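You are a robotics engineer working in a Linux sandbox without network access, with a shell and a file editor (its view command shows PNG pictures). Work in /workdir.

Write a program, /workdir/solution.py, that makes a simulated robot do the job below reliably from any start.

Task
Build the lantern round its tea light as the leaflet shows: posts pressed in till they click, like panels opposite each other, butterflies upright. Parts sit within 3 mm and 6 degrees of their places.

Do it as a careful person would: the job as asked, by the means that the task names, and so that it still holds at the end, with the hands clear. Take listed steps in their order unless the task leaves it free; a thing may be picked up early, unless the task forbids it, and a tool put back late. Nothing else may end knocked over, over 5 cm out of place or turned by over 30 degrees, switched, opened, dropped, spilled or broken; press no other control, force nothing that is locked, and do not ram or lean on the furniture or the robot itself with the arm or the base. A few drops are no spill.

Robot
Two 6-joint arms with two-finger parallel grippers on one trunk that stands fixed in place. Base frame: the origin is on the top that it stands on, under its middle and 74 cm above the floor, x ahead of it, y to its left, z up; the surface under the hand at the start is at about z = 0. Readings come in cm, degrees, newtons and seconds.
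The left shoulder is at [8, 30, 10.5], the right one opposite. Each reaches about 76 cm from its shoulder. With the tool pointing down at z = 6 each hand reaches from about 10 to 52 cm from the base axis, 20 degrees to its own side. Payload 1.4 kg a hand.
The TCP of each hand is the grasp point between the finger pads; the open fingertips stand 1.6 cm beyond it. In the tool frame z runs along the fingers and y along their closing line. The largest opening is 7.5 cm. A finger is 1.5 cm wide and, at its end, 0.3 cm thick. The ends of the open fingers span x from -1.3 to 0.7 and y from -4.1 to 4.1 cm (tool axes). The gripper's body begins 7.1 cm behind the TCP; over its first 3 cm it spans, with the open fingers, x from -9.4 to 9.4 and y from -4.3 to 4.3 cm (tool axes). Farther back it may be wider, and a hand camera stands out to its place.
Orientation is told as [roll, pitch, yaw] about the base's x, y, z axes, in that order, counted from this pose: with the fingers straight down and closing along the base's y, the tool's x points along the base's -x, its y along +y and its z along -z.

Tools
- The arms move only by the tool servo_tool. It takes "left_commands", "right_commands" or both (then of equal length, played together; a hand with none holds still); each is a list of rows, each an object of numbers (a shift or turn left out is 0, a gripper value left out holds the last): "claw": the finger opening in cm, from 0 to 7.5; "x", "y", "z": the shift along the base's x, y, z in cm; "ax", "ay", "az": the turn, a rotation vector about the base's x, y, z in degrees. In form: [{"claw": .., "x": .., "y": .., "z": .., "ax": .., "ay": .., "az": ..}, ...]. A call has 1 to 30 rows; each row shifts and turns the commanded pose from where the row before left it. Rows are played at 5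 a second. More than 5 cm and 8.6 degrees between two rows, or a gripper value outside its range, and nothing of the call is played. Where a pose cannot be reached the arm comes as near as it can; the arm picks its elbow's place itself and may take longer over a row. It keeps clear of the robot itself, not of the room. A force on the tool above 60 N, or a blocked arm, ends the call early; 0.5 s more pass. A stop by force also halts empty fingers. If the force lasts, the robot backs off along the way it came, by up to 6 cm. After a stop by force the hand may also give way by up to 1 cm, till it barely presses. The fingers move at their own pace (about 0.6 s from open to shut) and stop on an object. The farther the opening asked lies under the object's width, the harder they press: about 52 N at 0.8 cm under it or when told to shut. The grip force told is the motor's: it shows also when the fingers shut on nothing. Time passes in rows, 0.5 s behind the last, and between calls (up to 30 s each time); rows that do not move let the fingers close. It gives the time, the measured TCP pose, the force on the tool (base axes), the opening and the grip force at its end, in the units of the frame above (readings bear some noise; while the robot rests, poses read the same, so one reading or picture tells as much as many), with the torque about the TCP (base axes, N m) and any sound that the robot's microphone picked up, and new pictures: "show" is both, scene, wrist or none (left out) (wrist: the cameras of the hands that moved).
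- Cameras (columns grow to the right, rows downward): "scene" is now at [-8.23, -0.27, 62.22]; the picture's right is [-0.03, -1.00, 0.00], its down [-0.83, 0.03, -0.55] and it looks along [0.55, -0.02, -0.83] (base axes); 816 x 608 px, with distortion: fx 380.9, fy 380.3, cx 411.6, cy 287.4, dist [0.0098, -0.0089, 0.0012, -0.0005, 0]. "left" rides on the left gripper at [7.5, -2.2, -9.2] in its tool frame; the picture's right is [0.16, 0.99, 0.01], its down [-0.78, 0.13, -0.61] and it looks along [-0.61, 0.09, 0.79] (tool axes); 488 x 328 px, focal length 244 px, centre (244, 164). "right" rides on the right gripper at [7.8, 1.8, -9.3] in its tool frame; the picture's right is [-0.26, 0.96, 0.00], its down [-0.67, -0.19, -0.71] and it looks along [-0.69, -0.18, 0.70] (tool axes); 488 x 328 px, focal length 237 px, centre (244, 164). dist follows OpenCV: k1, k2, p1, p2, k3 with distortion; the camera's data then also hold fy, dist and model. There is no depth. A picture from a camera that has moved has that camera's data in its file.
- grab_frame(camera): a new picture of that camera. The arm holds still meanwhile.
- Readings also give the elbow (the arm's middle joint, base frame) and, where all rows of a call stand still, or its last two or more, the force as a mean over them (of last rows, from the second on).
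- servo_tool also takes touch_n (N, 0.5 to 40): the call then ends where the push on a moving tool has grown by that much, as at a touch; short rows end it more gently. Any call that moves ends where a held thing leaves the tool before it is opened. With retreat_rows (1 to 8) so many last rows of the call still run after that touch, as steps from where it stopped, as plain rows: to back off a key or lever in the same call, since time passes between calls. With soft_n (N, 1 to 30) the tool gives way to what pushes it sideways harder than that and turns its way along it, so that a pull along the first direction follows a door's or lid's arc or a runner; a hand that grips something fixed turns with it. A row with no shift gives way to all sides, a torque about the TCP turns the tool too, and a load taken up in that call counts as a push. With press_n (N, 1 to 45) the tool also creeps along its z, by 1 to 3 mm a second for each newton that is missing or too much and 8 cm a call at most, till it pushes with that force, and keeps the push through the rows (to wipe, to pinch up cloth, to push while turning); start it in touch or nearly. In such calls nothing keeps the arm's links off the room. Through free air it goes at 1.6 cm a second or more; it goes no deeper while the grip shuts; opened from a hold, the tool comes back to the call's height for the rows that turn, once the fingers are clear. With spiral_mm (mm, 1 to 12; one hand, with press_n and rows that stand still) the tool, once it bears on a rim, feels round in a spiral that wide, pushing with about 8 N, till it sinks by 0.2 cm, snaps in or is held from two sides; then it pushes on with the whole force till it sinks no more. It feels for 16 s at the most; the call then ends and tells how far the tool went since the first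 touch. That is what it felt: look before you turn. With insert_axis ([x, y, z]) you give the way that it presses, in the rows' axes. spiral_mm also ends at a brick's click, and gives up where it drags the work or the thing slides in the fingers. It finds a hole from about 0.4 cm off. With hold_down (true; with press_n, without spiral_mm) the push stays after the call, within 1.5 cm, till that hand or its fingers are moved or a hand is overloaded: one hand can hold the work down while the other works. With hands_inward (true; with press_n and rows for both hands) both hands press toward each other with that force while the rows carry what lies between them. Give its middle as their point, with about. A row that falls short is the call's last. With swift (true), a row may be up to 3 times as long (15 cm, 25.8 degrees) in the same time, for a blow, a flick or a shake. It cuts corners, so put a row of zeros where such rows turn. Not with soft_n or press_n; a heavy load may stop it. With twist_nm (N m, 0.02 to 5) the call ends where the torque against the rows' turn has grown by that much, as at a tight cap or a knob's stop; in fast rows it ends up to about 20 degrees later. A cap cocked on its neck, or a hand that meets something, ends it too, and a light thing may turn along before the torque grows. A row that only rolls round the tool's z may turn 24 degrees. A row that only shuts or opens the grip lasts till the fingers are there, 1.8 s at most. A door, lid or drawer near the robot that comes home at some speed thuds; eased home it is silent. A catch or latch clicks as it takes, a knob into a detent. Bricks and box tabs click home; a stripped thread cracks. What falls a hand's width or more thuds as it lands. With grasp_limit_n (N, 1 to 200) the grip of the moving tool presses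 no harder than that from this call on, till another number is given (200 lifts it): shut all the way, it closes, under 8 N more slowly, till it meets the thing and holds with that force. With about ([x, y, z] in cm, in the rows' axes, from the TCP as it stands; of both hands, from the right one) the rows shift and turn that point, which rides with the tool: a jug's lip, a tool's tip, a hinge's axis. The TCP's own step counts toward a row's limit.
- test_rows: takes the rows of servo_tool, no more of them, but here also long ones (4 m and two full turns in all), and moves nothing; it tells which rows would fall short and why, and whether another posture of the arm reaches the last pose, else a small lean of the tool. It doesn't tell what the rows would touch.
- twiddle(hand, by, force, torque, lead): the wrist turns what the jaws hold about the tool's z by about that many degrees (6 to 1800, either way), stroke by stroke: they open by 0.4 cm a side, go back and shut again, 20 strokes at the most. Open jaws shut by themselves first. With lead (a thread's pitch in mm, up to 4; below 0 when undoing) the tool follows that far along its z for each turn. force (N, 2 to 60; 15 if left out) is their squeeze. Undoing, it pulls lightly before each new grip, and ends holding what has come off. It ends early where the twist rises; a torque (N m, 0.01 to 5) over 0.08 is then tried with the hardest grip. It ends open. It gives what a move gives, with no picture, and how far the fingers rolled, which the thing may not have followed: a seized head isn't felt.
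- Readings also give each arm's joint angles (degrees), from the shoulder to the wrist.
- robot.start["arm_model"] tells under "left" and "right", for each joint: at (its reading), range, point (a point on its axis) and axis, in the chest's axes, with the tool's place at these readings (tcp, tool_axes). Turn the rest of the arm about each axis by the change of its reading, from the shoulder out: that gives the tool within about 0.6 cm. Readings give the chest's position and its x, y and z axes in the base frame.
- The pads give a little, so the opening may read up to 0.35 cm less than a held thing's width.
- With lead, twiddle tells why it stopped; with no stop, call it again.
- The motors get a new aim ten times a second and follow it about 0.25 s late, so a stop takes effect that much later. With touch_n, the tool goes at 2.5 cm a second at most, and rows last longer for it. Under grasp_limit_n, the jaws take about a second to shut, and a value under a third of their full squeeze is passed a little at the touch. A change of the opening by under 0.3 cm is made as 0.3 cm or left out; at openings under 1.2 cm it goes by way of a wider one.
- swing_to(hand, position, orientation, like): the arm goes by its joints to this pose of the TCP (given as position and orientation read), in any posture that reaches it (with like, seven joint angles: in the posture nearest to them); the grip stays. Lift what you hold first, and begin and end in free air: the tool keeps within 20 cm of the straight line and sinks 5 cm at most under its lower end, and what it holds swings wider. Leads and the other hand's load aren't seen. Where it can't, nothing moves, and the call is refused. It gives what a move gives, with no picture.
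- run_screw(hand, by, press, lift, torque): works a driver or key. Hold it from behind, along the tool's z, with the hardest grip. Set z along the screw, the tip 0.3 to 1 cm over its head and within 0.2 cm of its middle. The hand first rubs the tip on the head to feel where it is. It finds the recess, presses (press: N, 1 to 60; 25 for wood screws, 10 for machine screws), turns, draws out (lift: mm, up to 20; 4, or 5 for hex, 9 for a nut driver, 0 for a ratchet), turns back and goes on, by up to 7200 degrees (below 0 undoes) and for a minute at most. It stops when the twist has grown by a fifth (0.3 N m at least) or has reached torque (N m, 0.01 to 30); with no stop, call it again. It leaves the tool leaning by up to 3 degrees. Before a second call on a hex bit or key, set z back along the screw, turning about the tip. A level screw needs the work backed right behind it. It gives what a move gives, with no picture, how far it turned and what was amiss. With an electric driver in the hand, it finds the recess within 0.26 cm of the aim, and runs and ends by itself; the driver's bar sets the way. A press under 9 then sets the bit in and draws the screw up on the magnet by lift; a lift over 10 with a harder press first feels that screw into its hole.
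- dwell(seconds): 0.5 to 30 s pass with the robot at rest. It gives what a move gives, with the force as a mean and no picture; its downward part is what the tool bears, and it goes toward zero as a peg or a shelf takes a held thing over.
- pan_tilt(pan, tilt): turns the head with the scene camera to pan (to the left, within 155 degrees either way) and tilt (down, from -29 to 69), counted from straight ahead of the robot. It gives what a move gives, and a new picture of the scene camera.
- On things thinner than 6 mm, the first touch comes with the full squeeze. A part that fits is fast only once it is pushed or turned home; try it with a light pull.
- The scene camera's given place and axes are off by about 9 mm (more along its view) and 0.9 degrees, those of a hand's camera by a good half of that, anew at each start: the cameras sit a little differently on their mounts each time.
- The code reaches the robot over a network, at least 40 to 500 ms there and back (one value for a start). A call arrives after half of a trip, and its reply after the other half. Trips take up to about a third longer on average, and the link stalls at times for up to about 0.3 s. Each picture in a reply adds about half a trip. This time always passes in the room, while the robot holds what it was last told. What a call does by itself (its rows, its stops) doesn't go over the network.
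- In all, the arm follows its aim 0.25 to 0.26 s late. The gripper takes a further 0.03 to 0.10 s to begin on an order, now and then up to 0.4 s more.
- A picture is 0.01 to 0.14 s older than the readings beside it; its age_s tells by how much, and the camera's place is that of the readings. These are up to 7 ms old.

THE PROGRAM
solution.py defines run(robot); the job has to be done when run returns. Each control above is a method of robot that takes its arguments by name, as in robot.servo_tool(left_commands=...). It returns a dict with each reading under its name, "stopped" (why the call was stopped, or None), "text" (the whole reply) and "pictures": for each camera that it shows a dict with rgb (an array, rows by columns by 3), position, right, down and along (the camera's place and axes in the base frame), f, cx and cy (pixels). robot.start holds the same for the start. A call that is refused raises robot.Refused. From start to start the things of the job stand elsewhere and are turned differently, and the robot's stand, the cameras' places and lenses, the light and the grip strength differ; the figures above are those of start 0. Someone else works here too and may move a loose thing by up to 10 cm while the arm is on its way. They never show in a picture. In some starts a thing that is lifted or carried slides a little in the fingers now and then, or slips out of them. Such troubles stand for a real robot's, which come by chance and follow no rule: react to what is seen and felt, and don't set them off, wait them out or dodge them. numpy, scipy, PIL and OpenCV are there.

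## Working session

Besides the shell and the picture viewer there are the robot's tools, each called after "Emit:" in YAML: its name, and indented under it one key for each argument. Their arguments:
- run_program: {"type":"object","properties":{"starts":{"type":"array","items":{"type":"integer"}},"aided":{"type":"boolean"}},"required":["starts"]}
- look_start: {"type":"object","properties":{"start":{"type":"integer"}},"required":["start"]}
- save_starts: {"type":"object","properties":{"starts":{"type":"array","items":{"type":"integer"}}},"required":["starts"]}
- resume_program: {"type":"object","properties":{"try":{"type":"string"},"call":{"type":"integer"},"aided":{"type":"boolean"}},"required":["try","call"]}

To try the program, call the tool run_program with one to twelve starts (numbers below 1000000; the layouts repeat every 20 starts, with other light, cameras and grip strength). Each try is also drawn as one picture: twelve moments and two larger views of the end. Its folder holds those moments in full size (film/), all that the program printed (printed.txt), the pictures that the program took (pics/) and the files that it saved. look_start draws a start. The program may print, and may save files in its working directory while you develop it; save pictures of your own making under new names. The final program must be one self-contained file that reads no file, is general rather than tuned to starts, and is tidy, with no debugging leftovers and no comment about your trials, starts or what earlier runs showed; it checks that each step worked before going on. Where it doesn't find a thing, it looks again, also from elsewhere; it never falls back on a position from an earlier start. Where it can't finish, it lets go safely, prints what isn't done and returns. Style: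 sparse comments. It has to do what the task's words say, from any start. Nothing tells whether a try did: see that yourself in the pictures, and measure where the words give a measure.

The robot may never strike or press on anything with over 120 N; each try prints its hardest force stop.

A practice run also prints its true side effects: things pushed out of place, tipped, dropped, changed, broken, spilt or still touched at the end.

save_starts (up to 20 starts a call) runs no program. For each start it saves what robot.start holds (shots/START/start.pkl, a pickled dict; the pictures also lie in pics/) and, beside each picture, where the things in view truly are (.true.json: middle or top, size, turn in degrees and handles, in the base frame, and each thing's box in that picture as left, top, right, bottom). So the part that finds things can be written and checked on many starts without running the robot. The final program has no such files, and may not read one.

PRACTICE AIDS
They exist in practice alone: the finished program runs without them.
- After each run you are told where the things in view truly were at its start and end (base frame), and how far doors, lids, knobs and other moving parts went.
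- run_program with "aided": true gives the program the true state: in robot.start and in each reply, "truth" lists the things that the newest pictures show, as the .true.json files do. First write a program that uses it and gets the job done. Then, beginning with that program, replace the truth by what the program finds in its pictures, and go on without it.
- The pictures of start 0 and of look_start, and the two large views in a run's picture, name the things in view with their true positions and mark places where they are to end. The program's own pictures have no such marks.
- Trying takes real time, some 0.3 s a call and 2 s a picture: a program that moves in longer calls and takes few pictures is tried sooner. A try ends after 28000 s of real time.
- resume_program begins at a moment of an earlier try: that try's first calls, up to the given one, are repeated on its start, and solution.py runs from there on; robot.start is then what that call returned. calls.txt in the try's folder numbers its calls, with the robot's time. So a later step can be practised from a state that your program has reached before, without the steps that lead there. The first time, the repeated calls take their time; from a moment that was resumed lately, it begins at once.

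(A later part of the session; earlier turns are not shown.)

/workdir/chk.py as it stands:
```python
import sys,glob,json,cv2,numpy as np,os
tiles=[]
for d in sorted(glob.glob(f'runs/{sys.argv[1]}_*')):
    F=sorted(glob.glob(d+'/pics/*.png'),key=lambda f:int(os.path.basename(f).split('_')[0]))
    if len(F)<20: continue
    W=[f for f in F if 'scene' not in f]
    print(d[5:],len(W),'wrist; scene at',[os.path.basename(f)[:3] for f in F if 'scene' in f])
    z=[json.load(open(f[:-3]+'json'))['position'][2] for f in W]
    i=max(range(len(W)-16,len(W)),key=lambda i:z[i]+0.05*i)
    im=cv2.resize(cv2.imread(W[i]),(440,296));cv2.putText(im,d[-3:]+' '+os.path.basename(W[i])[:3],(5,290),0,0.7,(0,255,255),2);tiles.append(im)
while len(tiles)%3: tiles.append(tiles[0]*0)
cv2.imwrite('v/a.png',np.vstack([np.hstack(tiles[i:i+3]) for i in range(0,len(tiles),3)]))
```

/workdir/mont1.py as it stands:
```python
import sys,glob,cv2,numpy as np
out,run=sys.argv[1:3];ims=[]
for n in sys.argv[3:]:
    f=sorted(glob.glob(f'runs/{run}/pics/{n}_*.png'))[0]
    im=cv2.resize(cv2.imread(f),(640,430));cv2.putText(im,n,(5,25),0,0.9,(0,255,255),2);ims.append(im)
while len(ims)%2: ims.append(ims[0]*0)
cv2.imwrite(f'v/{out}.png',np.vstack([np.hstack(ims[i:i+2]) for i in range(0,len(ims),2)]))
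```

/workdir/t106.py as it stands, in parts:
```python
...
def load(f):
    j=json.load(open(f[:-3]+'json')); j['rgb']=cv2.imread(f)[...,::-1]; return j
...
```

```bash
cd /workdir; ls -d runs/055* runs/056*; for s in 238 279; do ls -la runs/056_start$s 2>&1 | head; cat runs/056_start$s/printed.txt 2>/dev/null; done; for d in runs/055*; do echo $d $(cat $d/printed.txt 2>&1) $(tail -1 $d/calls.txt 2>&1); done; python3 chk.py 056; df -h /workdir | tail -1
```

```text
runs/056_start225
runs/056_start234
runs/056_start235
runs/056_start236
runs/056_start237
runs/056_start241
runs/056_start245
runs/056_start248
runs/056_start264
runs/056_start265
ls: cannot access 'runs/056_start238': No such file or directory
ls: cannot access 'runs/056_start279': No such file or directory
runs/055* cat: 'runs/055*/printed.txt': No such file or directory tail: cannot open 'runs/055*/calls.txt' for reading: No such file or directory
056_start225 111 wrist; scene at ['000', '001', '004', '005', '006', '007', '023', '510']
056_start234 105 wrist; scene at ['000', '001', '004', '005', '006', '007', '023', '478', '502', '511', '514']
056_start235 109 wrist; scene at ['000', '001', '004', '005', '006', '007', '023', '492']
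056_start236 118 wrist; scene at ['000', '001', '004', '005', '006', '007', '023', '435', '460', '464', '467', '470', '473']
056_start237 106 wrist; scene at ['000', '001', '004', '005', '006', '007', '024', '374', '393', '398', '409', '425', '431', '434']
056_start241 131 wrist; scene at ['000', '001', '004', '005', '006', '007', '023', '025', '645', '664', '671']
056_start245 104 wrist; scene at ['000', '001', '004', '005', '006', '007', '024', '487']
056_start248 102 wrist; scene at ['000', '001', '004', '005', '006', '007', '023', '468']
056_start264 105 wrist; scene at ['000', '001', '004', '005', '006', '007', '024', '412', '432', '438', '441']
056_start265 131 wrist; scene at ['000', '001', '004', '005', '006', '007', '024', '632']
/dev/vda        252G  3.8G   78G   5% /ls: cannot access 'runs/055*': No such file or directory
```

View /workdir/v/a.png

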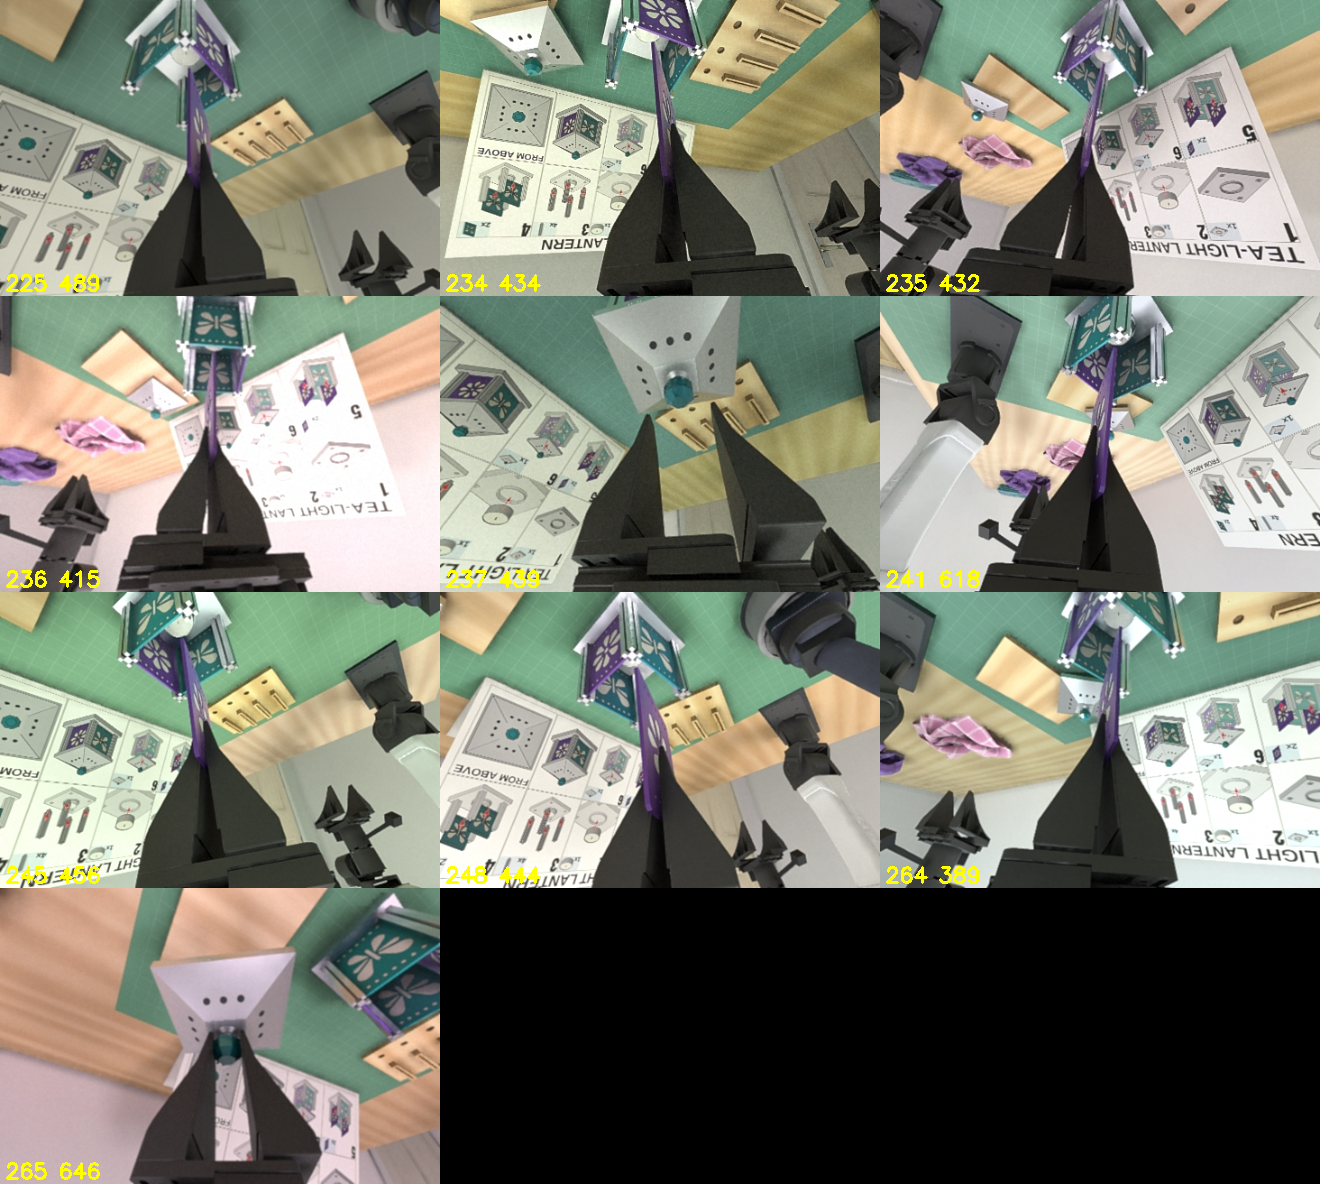

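Emit:
run_program:
  starts: [240,242,243,246,247,249,250,251,252,253,256,261]

```text
start 240: the program ran to its end; ended at 866 s after 465 calls; force stops 0; side effects: none; picture: runs/057_start240/film.png
truly, at the start (base frame, cm): square lantern base middle [24.5, -2.5, 0.9], turned -96.0 degrees; teal butterfly panel middle [23.9, 19.4, 5.1], turned -92.0 degrees; purple flower panel middle [28.1, 19.3, 5.1], turned -92.0 degrees; teal butterfly panel middle [32.1, 19.2, 5.1], turned -92.0 degrees; purple flower panel middle [36.1, 19.0, 5.1], turned -92.0 degrees; white wax tea light middle [24.7, -16.5, 1.8], turned 24.0 degrees; lantern roof middle [31.1, -28.0, 3.7], turned -120.0 degrees; grooved post middle [23.6, 12.6, 5.1], turned 153.0 degrees; grooved post middle [27.6, 12.4, 5.1], turned 121.0 degrees; grooved post middle [31.6, 12.3, 5.1], turned -52.0 degrees; grooved post middle [35.7, 12.2, 5.1], turned -61.0 degrees; roof board middle [28.1, -21.5, 0.5], turned -102.0 degrees; panel rack middle [29.8, 16.9, 1.1], turned -92.0 degrees; lantern leaflet middle [57.0, -8.5, 13.1], turned -94.0 degrees; pink napkin middle [27.9, -54.4, 1.5], its own corners [[23.9, -57.2, 0.0], [19.1, -50.8, 0.0], [25.0, -43.2, 0.0], [38.3, -63.8, 0.0]], 32% lying open
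truly, at the end (base frame, cm): square lantern base middle [24.5, -2.5, 0.9], turned -96.0 degrees; teal butterfly panel middle [24.2, -6.1, 5.5], turned -6.0 degrees; purple flower panel middle [28.1, -2.8, 5.5], turned -96.0 degrees; teal butterfly panel middle [24.8, 1.1, 5.5], turned -6.0 degrees; purple flower panel middle [20.9, -2.1, 5.5], turned -96.0 degrees; lantern roof middle [24.6, -2.6, 12.0], turned -6.0 degrees; grooved post middle [27.8, -6.5, 5.2], turned 174.0 degrees; grooved post middle [28.5, 0.7, 5.2], turned 175.0 degrees; grooved post middle [21.3, 1.5, 5.2], turned -96.0 degrees; grooved post middle [20.5, -5.8, 5.2], turned 175.0 degrees; pink napkin middle [27.9, -54.4, 1.5], its own corners [[23.9, -57.2, 0.0], [19.1, -50.8, 0.0], [25.0, -43.2, 0.0], [38.3, -63.8, 0.0]], 32% lying open; roof board middle [28.1, -21.5, 0.5], turned -102.0 degrees; panel rack middle [29.8, 16.9, 1.1], turned -92.0 degrees
The lantern is built.

start 242: the program ran to its end; ended at 786 s after 432 calls; force stops 0; side effects: none; picture: runs/057_start242/film.png
truly, at the start (base frame, cm): square lantern base middle [28.0, -1.0, 0.9], turned 39.0 degrees; teal butterfly panel middle [27.5, 18.2, 5.0], turned -91.0 degrees; purple flower panel middle [23.5, 18.2, 5.0], turned -91.0 degrees; teal butterfly panel middle [31.4, 18.1, 5.0], turned -91.0 degrees; purple flower panel middle [35.3, 18.0, 5.0], turned -91.0 degrees; white wax tea light middle [25.4, -19.1, 1.7], turned 39.0 degrees; lantern roof middle [37.4, -16.6, 3.3], turned 100.0 degrees; grooved post middle [23.1, 11.5, 5.0], turned -94.0 degrees; grooved post middle [27.1, 11.4, 5.0], turned -59.0 degrees; grooved post middle [31.0, 11.3, 5.0], turned -107.0 degrees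; grooved post middle [35.0, 11.2, 5.0], turned -66.0 degrees; roof board middle [29.5, -22.5, 0.4], turned -87.0 degrees; panel rack middle [29.1, 15.9, 1.0], turned -91.0 degrees; lantern leaflet middle [52.9, 6.1, 12.6], turned -88.0 degrees; pink napkin middle [33.1, -55.3, 1.5], its own corners [[29.3, -58.4, 0.0], [24.0, -52.4, 0.0], [29.2, -44.3, 0.0], [44.2, -63.8, 0.0]], 32% lying open
truly, at the end (base frame, cm): square lantern base middle [28.1, -1.1, 0.9], turned 39.0 degrees; teal butterfly panel middle [25.3, -3.2, 5.4], turned -51.0 degrees; purple flower panel middle [30.3, -3.8, 5.4], turned -141.0 degrees; teal butterfly panel middle [30.8, 1.2, 5.4], turned -51.0 degrees; purple flower panel middle [25.8, 1.8, 5.4], turned -141.0 degrees; white wax tea light middle [28.0, -1.2, 2.1], turned 61.0 degrees; lantern roof middle [28.0, -1.1, 11.7], turned 129.0 degrees; grooved post middle [33.1, -1.6, 5.1], turned -141.0 degrees; grooved post middle [23.0, -0.5, 5.1], turned -51.0 degrees; grooved post middle [28.6, 4.0, 5.1], turned -141.0 degrees; grooved post middle [27.5, -6.1, 5.1], turned -141.0 degrees; pink napkin middle [33.1, -55.3, 1.5], its own corners [[29.3, -58.4, 0.0], [24.0, -52.4, 0.0], [29.2, -44.3, 0.0], [44.2, -63.8, 0.0]], 32% lying open; roof board middle [29.5, -22.5, 0.4], turned -87.0 degrees; panel rack middle [29.2, 15.9, 1.0], turned -91.0 degrees
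The lantern is built.

start 243: the program ran to its end; ended at 815 s after 455 calls; force stops 0; side effects: none; picture: runs/057_start243/film.png
truly, at the start (base frame, cm): square lantern base middle [22.8, -1.1, 0.4], turned 16.0 degrees; teal butterfly panel middle [18.6, 18.3, 4.6], turned -78.0 degrees; purple flower panel middle [22.6, 19.1, 4.6], turned -78.0 degrees; teal butterfly panel middle [26.5, 19.9, 4.6], turned -78.0 degrees; purple flower panel middle [30.5, 20.7, 4.6], turned -78.0 degrees; white wax tea light middle [38.5, -26.0, 1.2], turned 57.0 degrees; lantern roof middle [35.7, -16.4, 3.1], turned 5.0 degrees; grooved post middle [19.8, 11.4, 4.6], turned -148.0 degrees; grooved post middle [23.7, 12.3, 4.6], turned -155.0 degrees; grooved post middle [27.7, 13.1, 4.6], turned 179.0 degrees; grooved post middle [31.7, 13.9, 4.6], turned 11.0 degrees; roof board middle [31.8, -22.4, -0.1], turned -80.0 degrees; panel rack middle [24.8, 17.2, 0.5], turned -78.0 degrees; pink napkin middle [44.2, -53.1, 1.0], its own corners [[41.1, -56.9, -0.5], [34.7, -52.1, -0.5], [38.2, -43.2, -0.5], [56.8, -59.1, -0.5]], 32% lying open; lantern leaflet middle [56.1, -4.5, 12.3], turned -82.0 degrees
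truly, at the end (base frame, cm): square lantern base middle [22.8, -1.1, 0.4], turned 16.0 degrees; teal butterfly panel middle [23.8, -4.7, 5.0], turned -164.0 degrees; purple flower panel middle [26.3, -0.1, 5.0], turned -75.0 degrees; teal butterfly panel middle [21.9, 2.4, 5.0], turned 15.0 degrees; purple flower panel middle [19.3, -2.1, 5.0], turned -74.0 degrees; lantern roof middle [22.8, -1.2, 11.5], turned 16.0 degrees; grooved post middle [27.4, -3.6, 4.7], turned -164.0 degrees; grooved post middle [20.3, -5.7, 4.7], turned -164.0 degrees; grooved post middle [18.3, 1.4, 4.7], turned -164.0 degrees; grooved post middle [25.3, 3.4, 4.7], turned -74.0 degrees; pink napkin middle [44.2, -53.1, 1.0], its own corners [[41.1, -56.9, -0.5], [34.7, -52.1, -0.5], [38.2, -43.2, -0.5], [56.8, -59.1, -0.5]], 32% lying open; roof board middle [31.8, -22.4, -0.1], turned -80.0 degrees; panel rack middle [24.6, 17.2, 0.5], turned -78.0 degrees
The lantern is built.

start 246: the program ran to its end; ended at 861 s after 455 calls; force stops 0; side effects: none; picture: runs/057_start246/film.png
truly, at the start (base frame, cm): square lantern base middle [22.6, -3.8, 0.0], turned -51.0 degrees; teal butterfly panel middle [22.8, 16.1, 4.1], turned -103.0 degrees; purple flower panel middle [26.6, 15.2, 4.1], turned -103.0 degrees; teal butterfly panel middle [30.4, 14.3, 4.1], turned -103.0 degrees; purple flower panel middle [34.1, 13.4, 4.1], turned -103.0 degrees; white wax tea light middle [15.8, -15.4, 0.9], turned 29.0 degrees; lantern roof middle [25.7, -18.8, 2.7], turned 25.0 degrees; grooved post middle [21.1, 9.7, 4.1], turned 86.0 degrees; grooved post middle [24.8, 8.8, 4.1], turned 93.0 degrees; grooved post middle [28.6, 7.9, 4.1], turned 140.0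 degrees; grooved post middle [32.4, 7.0, 4.1], turned 82.0 degrees; roof board middle [22.7, -18.8, -0.4], turned -87.0 degrees; lantern leaflet middle [48.2, -16.4, 11.8], turned -97.0 degrees; panel rack middle [27.8, 12.7, 0.2], turned -103.0 degrees; pink napkin middle [15.8, -55.1, 0.7], its own corners [[11.4, -57.2, -0.8], [7.7, -50.1, -0.8], [14.7, -43.6, -0.8], [24.6, -66.1, -0.8]], 32% lying open
truly, at the end (base frame, cm): square lantern base middle [22.6, -3.8, 0.0], turned -51.0 degrees; teal butterfly panel middle [20.3, -1.1, 4.5], turned -141.0 degrees; purple flower panel middle [19.8, -6.1, 4.5], turned -51.0 degrees; teal butterfly panel middle [24.8, -6.6, 4.5], turned -141.0 degrees; purple flower panel middle [25.3, -1.6, 4.5], turned -51.0 degrees; lantern roof middle [22.6, -3.7, 10.8], turned 39.0 degrees; grooved post middle [27.5, -4.3, 4.2], turned 129.0 degrees; grooved post middle [22.1, -8.8, 4.2], turned 129.0 degrees; grooved post middle [17.6, -3.3, 4.2], turned -141.0 degrees; grooved post middle [23.1, 1.1, 4.2], turned 39.0 degrees; pink napkin middle [15.8, -55.1, 0.7], its own corners [[11.4, -57.2, -0.8], [7.7, -50.1, -0.8], [14.7, -43.6, -0.8], [24.6, -66.1, -0.8]], 32% lying open; roof board middle [22.7, -18.8, -0.4], turned -87.0 degrees; panel rack middle [27.4, 12.8, 0.2], turned -104.0 degrees; lantern leaflet middle [48.2, -16.4, 11.8], turned -97.0 degrees
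The lantern is built.

start 247: the program ran to its end; ended at 904 s after 472 calls; force stops 0; side effects: none; picture: runs/057_start247/film.png
truly, at the start (base frame, cm): square lantern base middle [30.5, -13.5, 0.6], turned 11.0 degrees; teal butterfly panel middle [29.1, 10.3, 4.7], turned -114.0 degrees; purple flower panel middle [32.5, 8.8, 4.7], turned -114.0 degrees; teal butterfly panel middle [36.2, 7.1, 4.7], turned -114.0 degrees; purple flower panel middle [39.8, 5.5, 4.7], turned -114.0 degrees; white wax tea light middle [23.4, -27.6, 1.4], turned -126.0 degrees; lantern roof middle [34.0, -30.5, 3.3], turned -141.0 degrees; grooved post middle [26.2, 4.2, 4.7], turned 130.0 degrees; grooved post middle [29.8, 2.6, 4.7], turned -154.0 degrees; grooved post middle [33.3, 1.1, 4.7], turned -83.0 degrees; grooved post middle [36.9, -0.5, 4.7], turned 36.0 degrees; roof board middle [29.0, -29.6, 0.2], turned -99.0 degrees; lantern leaflet middle [58.2, -15.1, 12.1], turned -92.0 degrees; panel rack middle [33.4, 6.0, 0.8], turned -114.0 degrees; pink napkin middle [26.6, -64.2, 1.2], its own corners [[22.4, -66.7, -0.3], [18.0, -60.0, -0.3], [24.4, -52.8, -0.3], [36.3, -74.3, -0.3]], 32% lying open
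truly, at the end (base frame, cm): square lantern base middle [30.6, -13.4, 0.6], turned 11.0 degrees; purple flower panel middle [29.9, -9.9, 5.1], turned -169.0 degrees; teal butterfly panel middle [27.1, -14.0, 5.1], turned -79.0 degrees; lantern roof middle [30.5, -13.4, 11.4], turned -169.0 degrees; grooved post middle [27.7, -17.6, 4.8], turned 101.0 degrees; grooved post middle [33.4, -9.3, 4.8], turned -79.0 degrees; grooved post middle [26.4, -10.6, 4.8], turned 11.0 degrees; roof board middle [29.0, -29.6, 0.2], turned -99.0 degrees; pink napkin middle [26.6, -64.2, 1.2], its own corners [[22.4, -66.7, -0.3], [18.0, -60.0, -0.3], [24.4, -52.8, -0.3], [36.3, -74.3, -0.3]], 32% lying open; panel rack middle [33.4, 6.0, 0.8], turned -114.0 degrees; lantern leaflet middle [58.2, -15.1, 12.1], turned -92.0 degrees
The lantern is built.

start 249: the program ran to its end; ended at 987 s after 452 calls; force stops 0; side effects: none; picture: runs/057_start249/film.png
truly, at the start (base frame, cm): square lantern base middle [26.3, -6.1, 0.4], turned -13.0 degrees; teal butterfly panel middle [27.8, 15.9, 4.8], turned -107.0 degrees; purple flower panel middle [31.8, 14.7, 4.8], turned -107.0 degrees; teal butterfly panel middle [35.9, 13.5, 4.8], turned -107.0 degrees; purple flower panel middle [39.9, 12.3, 4.8], turned -107.0 degrees; white wax tea light middle [27.1, -25.8, 1.4], turned 37.0 degrees; lantern roof middle [35.6, -21.8, 3.4], turned -171.0 degrees; grooved post middle [25.5, 9.1, 4.8], turned 19.0 degrees; grooved post middle [29.5, 7.9, 4.8], turned 106.0 degrees; grooved post middle [33.6, 6.7, 4.8], turned -149.0 degrees; grooved post middle [37.6, 5.5, 4.8], turned -152.0 degrees; roof board middle [30.0, -22.5, 0.0], turned -91.0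 degrees; panel rack middle [32.9, 11.9, 0.5], turned -107.0 degrees; lantern leaflet middle [55.1, 4.9, 11.9], turned -89.0 degrees; pink napkin middle [30.0, -57.4, 0.9], its own corners [[26.0, -60.2, -0.6], [21.2, -53.7, -0.6], [27.2, -46.1, -0.6], [40.3, -66.9, -0.6]], 32% lying open
truly, at the end (base frame, cm): square lantern base middle [26.3, -6.1, 0.4], turned -13.0 degrees; teal butterfly panel middle [30.0, -6.9, 5.2], turned -103.0 degrees; purple flower panel middle [25.4, -9.8, 5.2], turned -13.0 degrees; teal butterfly panel middle [22.6, -5.2, 5.2], turned -103.0 degrees; purple flower panel middle [27.2, -2.4, 5.2], turned -13.0 degrees; lantern roof middle [26.3, -6.1, 12.0], turned -103.0 degrees; grooved post middle [29.1, -10.7, 4.9], turned 76.0 degrees; grooved post middle [30.8, -3.3, 4.9], turned 166.0 degrees; grooved post middle [23.4, -1.5, 4.9], turned 167.0 degrees; grooved post middle [21.7, -8.9, 4.9], turned 168.0 degrees; pink napkin middle [30.0, -57.4, 0.9], its own corners [[26.0, -60.2, -0.6], [21.2, -53.7, -0.6], [27.2, -46.1, -0.6], [40.3, -66.9, -0.6]], 32% lying open; roof board middle [30.0, -22.5, 0.0], turned -91.0 degrees; panel rack middle [33.0, 11.9, 0.5], turned -107.0 degrees
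The lantern is built.

start 250: the program ran to its end; ended at 871 s after 482 calls; force stops 0; side effects: none; picture: runs/057_start250/film.png
truly, at the start (base frame, cm): square lantern base middle [29.3, 1.1, 0.4], turned 151.0 degrees; teal butterfly panel middle [26.0, 23.6, 4.5], turned -101.0 degrees; purple flower panel middle [29.8, 22.9, 4.5], turned -101.0 degrees; teal butterfly panel middle [33.6, 22.2, 4.5], turned -101.0 degrees; purple flower panel middle [37.4, 21.4, 4.5], turned -101.0 degrees; white wax tea light middle [20.4, -18.6, 1.2], turned 54.0 degrees; lantern roof middle [34.2, -23.1, 2.9], turned -94.0 degrees; grooved post middle [24.5, 17.1, 4.5], turned 160.0 degrees; grooved post middle [28.3, 16.4, 4.5], turned -48.0 degrees; grooved post middle [32.2, 15.6, 4.5], turned 44.0 degrees; grooved post middle [36.0, 14.9, 4.5], turned 88.0 degrees; panel rack middle [31.1, 20.4, 0.5], turned -101.0 degrees; roof board middle [28.0, -18.6, 0.0], turned -90.0 degrees; pink napkin middle [26.6, -49.9, 1.0], its own corners [[22.5, -52.5, -0.5], [18.0, -45.9, -0.5], [24.2, -38.6, -0.5], [36.6, -59.7, -0.5]], 32% lying open; lantern leaflet middle [53.4, 2.2, 11.8], turned -87.0 degrees
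truly, at the end (base frame, cm): square lantern base middle [29.3, 1.1, 0.4], turned 151.0 degrees; teal butterfly panel middle [32.4, -0.6, 4.8], turned -119.0 degrees; purple flower panel middle [27.6, -1.9, 4.8], turned -29.0 degrees; teal butterfly panel middle [26.2, 2.9, 4.8], turned -119.0 degrees; purple flower panel middle [31.0, 4.2, 4.8], turned -29.0 degrees; lantern roof middle [29.3, 1.1, 11.1], turned -29.0 degrees; grooved post middle [30.7, -3.6, 4.5], turned 151.0 degrees; grooved post middle [27.9, 5.9, 4.5], turned 61.0 degrees; grooved post middle [24.5, -0.3, 4.5], turned 61.0 degrees; grooved post middle [34.1, 2.5, 4.5], turned 61.0 degrees; pink napkin middle [26.6, -49.9, 1.0], its own corners [[22.5, -52.5, -0.5], [18.0, -45.9, -0.5], [24.2, -38.6, -0.5], [36.6, -59.7, -0.5]], 32% lying open; panel rack middle [31.1, 20.4, 0.5], turned -101.0 degrees; roof board middle [28.0, -18.6, 0.0], turned -90.0 degrees
The lantern is built.

start 251: the program ran to its end; ended at 2520 s after 1000 calls; force stops 0; side effects: none; picture: runs/057_start251/film.png
truly, at the start (base frame, cm): square lantern base middle [29.4, -3.9, 0.9], turned -25.0 degrees; teal butterfly panel middle [12.6, 14.7, 5.2], turned -80.0 degrees; purple flower panel middle [16.6, 15.4, 5.2], turned -80.0 degrees; teal butterfly panel middle [20.7, 16.1, 5.2], turned -80.0 degrees; purple flower panel middle [24.7, 16.8, 5.2], turned -80.0 degrees; white wax tea light middle [22.4, -32.1, 1.7], turned 43.0 degrees; lantern roof middle [32.9, -26.4, 3.7], turned -142.0 degrees; grooved post middle [13.6, 7.7, 5.2], turned -31.0 degrees; grooved post middle [17.6, 8.4, 5.2], turned 176.0 degrees; grooved post middle [21.7, 9.1, 5.2], turned 139.0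 degrees; grooved post middle [25.7, 9.8, 5.2], turned -84.0 degrees; roof board middle [27.2, -25.2, 0.5], turned -67.0 degrees; pink napkin middle [35.1, -54.6, 1.5], its own corners [[32.0, -58.3, 0.0], [25.7, -53.4, 0.0], [29.4, -44.5, 0.0], [47.6, -61.0, 0.0]], 32% lying open; panel rack middle [18.8, 13.4, 1.1], turned -80.0 degrees; lantern leaflet middle [48.6, 0.1, 12.8], turned -69.0 degrees
truly, at the end (base frame, cm): square lantern base middle [29.4, -3.8, 0.9], turned -25.0 degrees; teal butterfly panel middle [32.7, -5.5, 5.6], turned -115.0 degrees; purple flower panel middle [16.7, 15.4, 5.2], turned -80.0 degrees; teal butterfly panel middle [19.5, 13.5, 5.2], turned -80.0 degrees; purple flower panel middle [24.8, 16.8, 5.2], turned -80.0 degrees; white wax tea light middle [29.4, -3.8, 2.1], turned 112.0 degrees; lantern roof middle [32.9, -26.4, 3.7], turned -142.0 degrees; grooved post middle [27.6, 1.1, 5.3], turned -25.0 degrees; grooved post middle [24.4, -5.6, 5.3], turned 155.0 degrees; grooved post middle [34.3, -2.1, 5.3], turned 154.0 degrees; grooved post middle [31.1, -8.8, 5.3], turned -115.0 degrees; pink napkin middle [35.1, -54.6, 1.5], its own corners [[32.0, -58.3, 0.0], [25.7, -53.4, 0.0], [29.4, -44.5, 0.0], [47.6, -61.0, 0.0]], 32% lying open; roof board middle [27.2, -25.2, 0.5], turned -67.0 degrees; panel rack middle [18.9, 13.4, 1.1], turned -80.0 degrees
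Stopped: the fallen teal panel is not to be found. Not built in: teal panel, purple panel, purple panel, roof.

start 252: the program ran to its end; ended at 919 s after 434 calls; force stops 0; side effects: none; picture: runs/057_start252/film.png
truly, at the start (base frame, cm): square lantern base middle [27.0, -9.3, 0.6], turned 72.0 degrees; teal butterfly panel middle [24.3, 10.4, 4.9], turned -95.0 degrees; purple flower panel middle [28.3, 10.1, 4.9], turned -95.0 degrees; teal butterfly panel middle [32.6, 9.7, 4.9], turned -95.0 degrees; purple flower panel middle [36.5, 9.3, 4.9], turned -95.0 degrees; white wax tea light middle [27.7, -22.5, 1.6], turned 101.0 degrees; lantern roof middle [38.4, -30.1, 3.6], turned 89.0 degrees; grooved post middle [23.6, 3.5, 4.9], turned -116.0 degrees; grooved post middle [27.7, 3.1, 4.9], turned -30.0 degrees; grooved post middle [31.8, 2.7, 4.9], turned 71.0 degrees; grooved post middle [35.8, 2.3, 4.9], turned 22.0 degrees; roof board middle [33.7, -25.3, 0.3], turned -76.0 degrees; panel rack middle [30.1, 7.6, 0.8], turned -95.0 degrees; lantern leaflet middle [57.7, -5.7, 12.2], turned -72.0 degrees; pink napkin middle [40.2, -60.7, 1.2], its own corners [[36.7, -64.1, -0.3], [30.9, -58.6, -0.3], [35.3, -50.1, -0.3], [52.0, -68.1, -0.3]], 32% lying open
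truly, at the end (base frame, cm): square lantern base middle [27.0, -9.3, 0.6], turned 72.0 degrees; teal butterfly panel middle [23.5, -8.2, 5.3], turned -108.0 degrees; lantern roof middle [27.0, -9.2, 11.9], turned 162.0 degrees; grooved post middle [24.7, -4.6, 5.0], turned -18.0 degrees; grooved post middle [22.4, -11.6, 5.0], turned 162.0 degrees; roof board middle [33.7, -25.3, 0.3], turned -76.0 degrees; pink napkin middle [40.2, -60.7, 1.2], its own corners [[36.7, -64.1, -0.3], [30.9, -58.6, -0.3], [35.3, -50.1, -0.3], [52.0, -68.1, -0.3]], 32% lying open; panel rack middle [30.1, 7.6, 0.8], turned -95.0 degrees
The lantern is built.

start 253: the program ran to its end; ended at 912 s after 422 calls; force stops 0; side effects: none; picture: runs/057_start253/film.png
truly, at the start (base frame, cm): square lantern base middle [27.4, -2.8, 0.6], turned -76.0 degrees; teal butterfly panel middle [21.0, 21.3, 4.7], turned -67.0 degrees; purple flower panel middle [24.8, 22.9, 4.7], turned -67.0 degrees; teal butterfly panel middle [28.5, 24.4, 4.7], turned -67.0 degrees; purple flower panel middle [31.9, 25.9, 4.7], turned -67.0 degrees; white wax tea light middle [33.3, -20.4, 1.5], turned -48.0 degrees; lantern roof middle [43.1, -14.7, 3.4], turned 4.0 degrees; grooved post middle [23.6, 15.1, 4.7], turned -42.0 degrees; grooved post middle [27.2, 16.6, 4.7], turned 46.0 degrees; grooved post middle [30.8, 18.1, 4.7], turned -136.0 degrees; grooved post middle [34.5, 19.6, 4.7], turned 55.0 degrees; roof board middle [36.9, -16.8, 0.2], turned -78.0 degrees; panel rack middle [27.3, 21.5, 0.7], turned -67.0 degrees; pink napkin middle [44.9, -47.8, 1.2], its own corners [[41.8, -51.6, -0.3], [35.4, -46.7, -0.3], [39.0, -37.8, -0.3], [57.4, -54.1,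 -0.3]], 32% lying open; lantern leaflet middle [58.9, 0.4, 12.3], turned -77.0 degrees
truly, at the end (base frame, cm): square lantern base middle [27.4, -2.8, 0.6], turned -76.0 degrees; teal butterfly panel middle [28.2, -6.2, 5.1], turned 14.0 degrees; purple flower panel middle [30.8, -2.0, 5.1], turned -77.0 degrees; teal butterfly panel middle [26.5, 0.6, 5.1], turned 13.0 degrees; purple flower panel middle [23.9, -3.6, 5.1], turned -76.0 degrees; white wax tea light middle [27.4, -2.9, 1.8], turned -17.0 degrees; lantern roof middle [27.4, -2.9, 11.4], turned 14.0 degrees; grooved post middle [31.7, -5.4, 4.8], turned 14.0 degrees; grooved post middle [24.7, -7.1, 4.8], turned 104.0 degrees; grooved post middle [23.1, -0.2, 4.8], turned -167.0 degrees; grooved post middle [30.0, 1.5, 4.8], turned -77.0 degrees; pink napkin middle [44.9, -47.8, 1.2], its own corners [[41.8, -51.6, -0.3], [35.4, -46.7, -0.3], [39.0, -37.8, -0.3], [57.4, -54.1, -0.3]], 32% lying open; panel rack middle [27.3, 21.5, 0.7], turned -67.0 degrees; roof board middle [36.9, -16.8, 0.2], turned -78.0 degrees
The lantern is built.

start 256: the program ran to its end; ended at 958 s after 485 calls; force stops 0; side effects: none; picture: runs/057_start256/film.png
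truly, at the start (base frame, cm): square lantern base middle [31.3, -6.5, 0.2], turned 41.0 degrees; teal butterfly panel middle [26.5, 16.9, 4.4], turned -88.0 degrees; purple flower panel middle [30.4, 17.1, 4.4], turned -88.0 degrees; teal butterfly panel middle [34.6, 17.2, 4.4], turned -88.0 degrees; purple flower panel middle [38.6, 17.4, 4.4], turned -88.0 degrees; white wax tea light middle [25.6, -20.9, 1.1], turned 43.0 degrees; lantern roof middle [33.0, -25.8, 3.0], turned 83.0 degrees; grooved post middle [26.7, 10.1, 4.4], turned -86.0 degrees; grooved post middle [30.7, 10.2, 4.4], turned 41.0 degrees; grooved post middle [34.7, 10.4, 4.4], turned 76.0 degrees; grooved post middle [38.7, 10.6, 4.4], turned -72.0 degrees; roof board middle [29.6, -24.2, -0.2], turned -102.0 degrees; panel rack middle [32.5, 14.9, 0.4], turned -88.0 degrees; lantern leaflet middle [53.6, -14.8, 12.2], turned -93.0 degrees; pink napkin middle [29.3, -55.0, 0.8], its own corners [[25.3, -57.8, -0.7], [20.5, -51.4, -0.7], [26.4, -43.8, -0.7], [39.8, -64.4, -0.7]], 32% lying open
truly, at the end (base frame, cm): square lantern base middle [31.3, -6.5, 0.2], turned 42.0 degrees; teal butterfly panel middle [33.7, -9.2, 4.8], turned -138.0 degrees; purple flower panel middle [28.6, -8.9, 4.8], turned -48.0 degrees; teal butterfly panel middle [28.9, -3.8, 4.8], turned -138.0 degrees; purple flower panel middle [33.9, -4.1, 4.8], turned -48.0 degrees; lantern roof middle [31.3, -6.6, 11.2], turned 132.0 degrees; grooved post middle [36.4, -6.8, 4.5], turned -139.0 degrees; grooved post middle [31.6, -1.4, 4.5], turned 41.0 degrees; grooved post middle [31.0, -11.6, 4.5], turned 42.0 degrees; grooved post middle [26.2, -6.2, 4.5], turned -48.0 degrees; pink napkin middle [29.3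, -55.0, 0.8], its own corners [[25.3, -57.8, -0.7], [20.5, -51.4, -0.7], [26.4, -43.8, -0.7], [39.8, -64.4, -0.7]], 32% lying open; roof board middle [29.6, -24.2, -0.2], turned -102.0 degrees; panel rack middle [32.3, 14.9, 0.4], turned -88.0 degrees; lantern leaflet middle [53.6, -14.8, 12.2], turned -93.0 degrees
The lantern is built.

start 261: the program ran to its end; ended at 1032 s after 527 calls; force stops 0; side effects: none; picture: runs/057_start261/film.png
truly, at the start (base frame, cm): square lantern base middle [20.6, -10.6, 0.5], turned -15.0 degrees; teal butterfly panel middle [11.7, 13.4, 4.7], turned -78.0 degrees; purple flower panel middle [15.7, 14.2, 4.7], turned -78.0 degrees; teal butterfly panel middle [19.6, 15.0, 4.7], turned -78.0 degrees; purple flower panel middle [23.5, 15.8, 4.7], turned -78.0 degrees; white wax tea light middle [22.8, -21.6, 1.3], turned 20.0 degrees; lantern roof middle [33.3, -29.6, 3.2], turned -41.0 degrees; grooved post middle [12.9, 6.6, 4.7], turned -64.0 degrees; grooved post middle [16.8, 7.4, 4.7], turned 140.0 degrees; grooved post middle [20.8, 8.3, 4.7], turned -144.0 degrees; grooved post middle [24.7, 9.1, 4.7], turned 130.0 degrees; roof board middle [27.5, -26.1, 0.1], turned -85.0 degrees; lantern leaflet middle [47.2, -4.5, 11.9], turned -72.0 degrees; panel rack middle [17.9, 12.3, 0.7], turned -78.0 degrees; pink napkin middle [37.7, -57.1, 1.1], its own corners [[34.7, -61.0, -0.4], [28.2, -56.2, -0.4], [31.6, -47.2, -0.4], [50.4, -63.1, -0.4]], 32% lying open
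truly, at the end (base frame, cm): square lantern base middle [20.6, -10.6, 0.5], turned -15.0 degrees; teal butterfly panel middle [24.1, -11.6, 5.1], turned -105.0 degrees; purple flower panel middle [19.7, -14.1, 5.1], turned 165.0 degrees; teal butterfly panel middle [17.0, -9.7, 5.1], turned -105.0 degrees; purple flower panel middle [21.5, -7.1, 5.1], turned -15.0 degrees; lantern roof middle [20.7, -10.6, 11.6], turned 75.0 degrees; grooved post middle [18.0, -6.2, 4.8], turned -105.0 degrees; grooved post middle [16.2, -13.2, 4.8], turned 75.0 degrees; grooved post middle [25.0, -8.0, 4.8], turned -105.0 degrees; grooved post middle [23.2, -15.0, 4.8], turned 166.0 degrees; pink napkin middle [37.7, -57.1, 1.1], its own corners [[34.7, -61.0, -0.4], [28.2, -56.2, -0.4], [31.6, -47.2, -0.4], [50.4, -63.1, -0.4]], 32% lying open; roof board middle [27.5, -26.1, 0.1], turned -85.0 degrees; panel rack middle [17.6, 12.3, 0.7], turned -79.0 degrees
The lantern is built.
```

View /workdir/runs/057_start251/film.png

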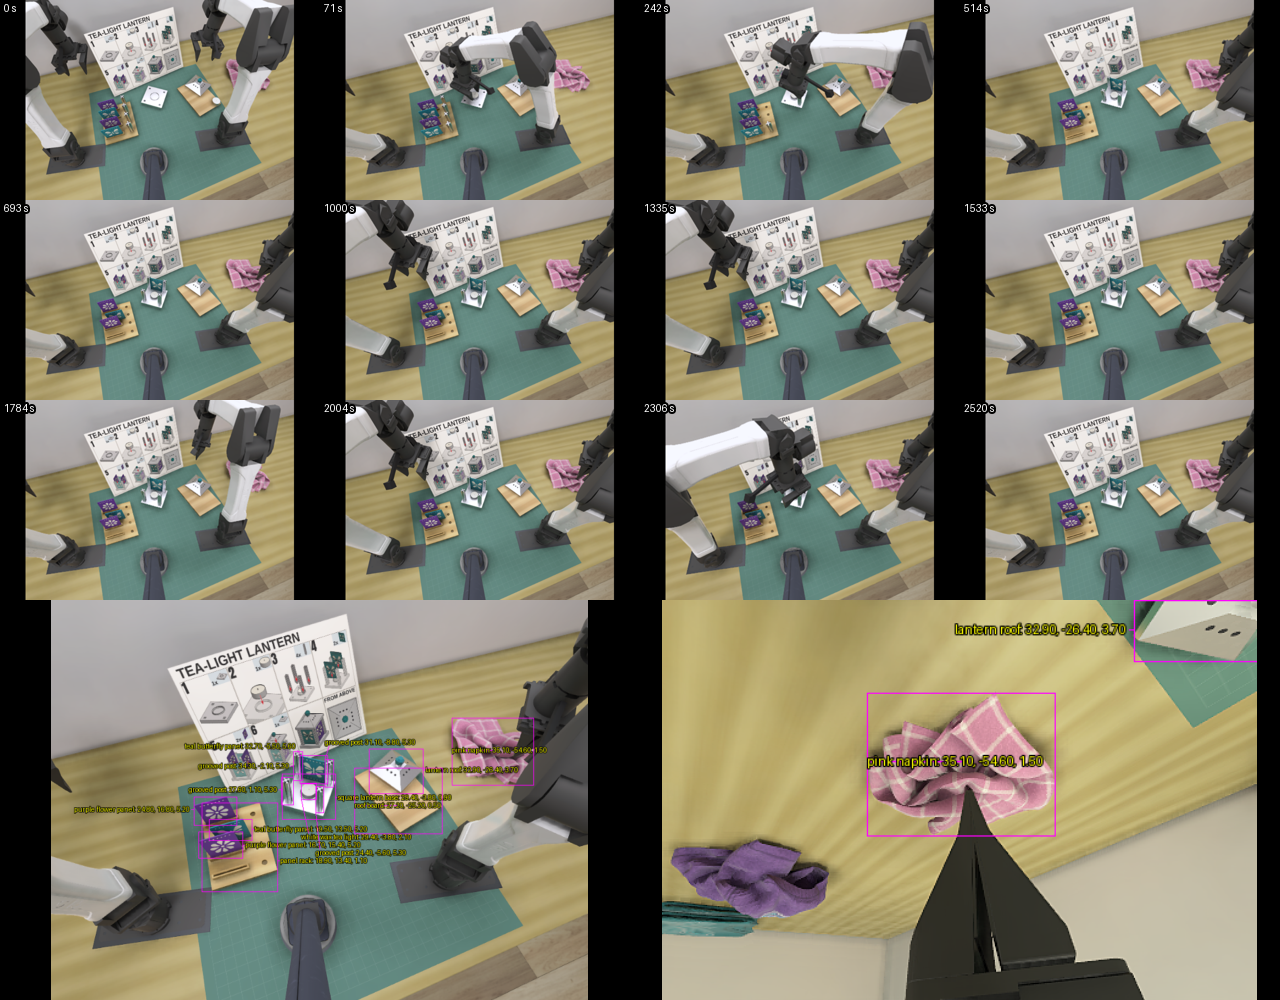

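```bash
cd /workdir; python3 - <<'E'
import glob,json,os
F=sorted(glob.glob('runs/057_start251/pics/*.png'),key=lambda f:int(os.path.basename(f).split('_')[0]))
o=[]
for f in F:
    n=os.path.basename(f)[:-4];i=int(n.split('_')[0])
    if 290<i<480:
        p=json.load(open(f[:-3]+'json'))['position']
        o.append(n.replace('_left','L').replace('_right','R').replace('_scene','S')+('' if 'scene' in n else '(%d,%d,%d)'%tuple(round(x) for x in p)))
print(' '.join(o))
E
```

```text
292L(18,7,27) 294L(26,16,23) 296L(16,4,27) 299L(14,15,26) 301L(19,23,26) 302S 305R(18,-34,23) 307R(20,-24,23) 309R(24,-34,23) 311R(26,-24,22) 314S 316L(11,16,25) 318L(17,24,25) 321R(18,-34,23) 323R(19,-24,23) 326R(19,-18,25) 330L(8,20,25) 333L(14,27,22) 336R(7,-22,22) 339R(18,-34,23) 341R(20,-24,23) 343R(20,-26,25) 345R(26,-33,23) 347R(27,-23,22) 349R(36,-31,20) 351R(36,-22,20) 355L(16,10,25) 358R(27,-14,25) 361L(14,25,24) 364L(12,12,22) 366L(18,18,22) 368L(22,21,24) 370S 375R(17,7,21) 378R(24,-34,23) 380R(26,-24,22) 383S 385R(18,-34,23) 387R(20,-24,22) 390L(11,16,25) 392L(17,24,25) 395R(19,-18,25) 400L(8,20,25) 402L(14,27,22) 405R(7,-22,23) 407R(18,-34,23) 410R(20,-24,22) 412R(20,-26,25) 415R(26,-33,23) 417R(27,-23,22) 419R(31,-33,23) 421R(31,-23,22) 424L(15,10,25) 427R(26,-14,25) 431L(14,24,24) 433L(12,12,22) 435L(18,18,22) 437L(22,21,24) 439S 441L(7,38,21) 444R(18,-34,23) 446R(20,-24,22) 448S 451R(18,-34,23) 453R(19,-24,23) 456L(12,16,22) 459L(17,25,25) 462R(18,-18,25) 466L(10,23,22) 468L(14,27,22) 471R(7,-22,22) 473R(18,-34,23) 475R(20,-24,22) 477R(20,-26,25) 479R(26,-33,23)
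```

```bash
cd /workdir; ls -ld --time-style=full-iso runs/057* runs/056_start225 | awk '{print $6,substr($7,1,8),$9}'; ls -l --time-style=full-iso runs/057_start251/printed.txt runs/057_start251/pics/000_scene.png runs/057_start240/printed.txt| awk '{print $6,substr($7,1,8),$9}'; python3 - <<'E'
import glob,json,os
F=sorted(glob.glob('runs/057_start251/pics/*.png'),key=lambda f:int(os.path.basename(f).split('_')[0]))
o=[]
for f in F:
    n=os.path.basename(f)[:-4];i=int(n.split('_')[0])
    if 255<i<303:
        p=json.load(open(f[:-3]+'json'))['position']
        o.append(n.replace('_left','L').replace('_right','R').replace('_scene','S')+('' if 'scene' in n else '(%d,%d,%d)'%tuple(round(x) for x in p)))
print(' '.join(o))
E
```

```text
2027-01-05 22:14:47 runs/056_start225
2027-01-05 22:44:26 runs/057_start240
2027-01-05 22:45:14 runs/057_start242
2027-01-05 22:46:02 runs/057_start243
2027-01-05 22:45:20 runs/057_start246
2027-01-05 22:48:06 runs/057_start247
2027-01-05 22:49:20 runs/057_start249
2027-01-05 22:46:10 runs/057_start250
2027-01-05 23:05:21 runs/057_start251
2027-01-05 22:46:02 runs/057_start252
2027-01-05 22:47:33 runs/057_start253
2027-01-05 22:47:13 runs/057_start256
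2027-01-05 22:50:30 runs/057_start261
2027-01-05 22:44:10 runs/057_start240/printed.txt
1970-01-01 00:00:00 runs/057_start251/pics/000_scene.png
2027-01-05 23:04:38 runs/057_start251/printed.txt
261R(28,-17,18) 264R(18,0,25) 266R(24,3,19) 269R(24,3,12) 277R(23,3,17) 282R(18,0,25) 284R(18,0,25) 290L(18,6,24) 292L(18,7,27) 294L(26,16,23) 296L(16,4,27) 299L(14,15,26) 301L(19,23,26) 302S
```

```bash
cd /workdir && python3 mont1.py c 057_start251 266 269 277 282 290 292 294 296; sed -n 258,275p runs/057_start251/calls.txt | tr '\n' ';'
```

```text
258 483.8 s servo_tool;259 484.6 s servo_tool;260 484.8 s grab_frame;261 490.4 s servo_tool;262 493.6 s servo_tool;263 494.4 s servo_tool;264 498.8 s servo_tool;265 499.6 s servo_tool;266 504.2 s servo_tool;267 505.0 s servo_tool;268 509.4 s servo_tool;269 510.2 s servo_tool;270 514.3 s servo_tool;271 514.4 s grab_frame;272 519.2 s servo_tool;273 520.0 s servo_tool;274 524.5 s servo_tool;275 525.3 s servo_tool;
```

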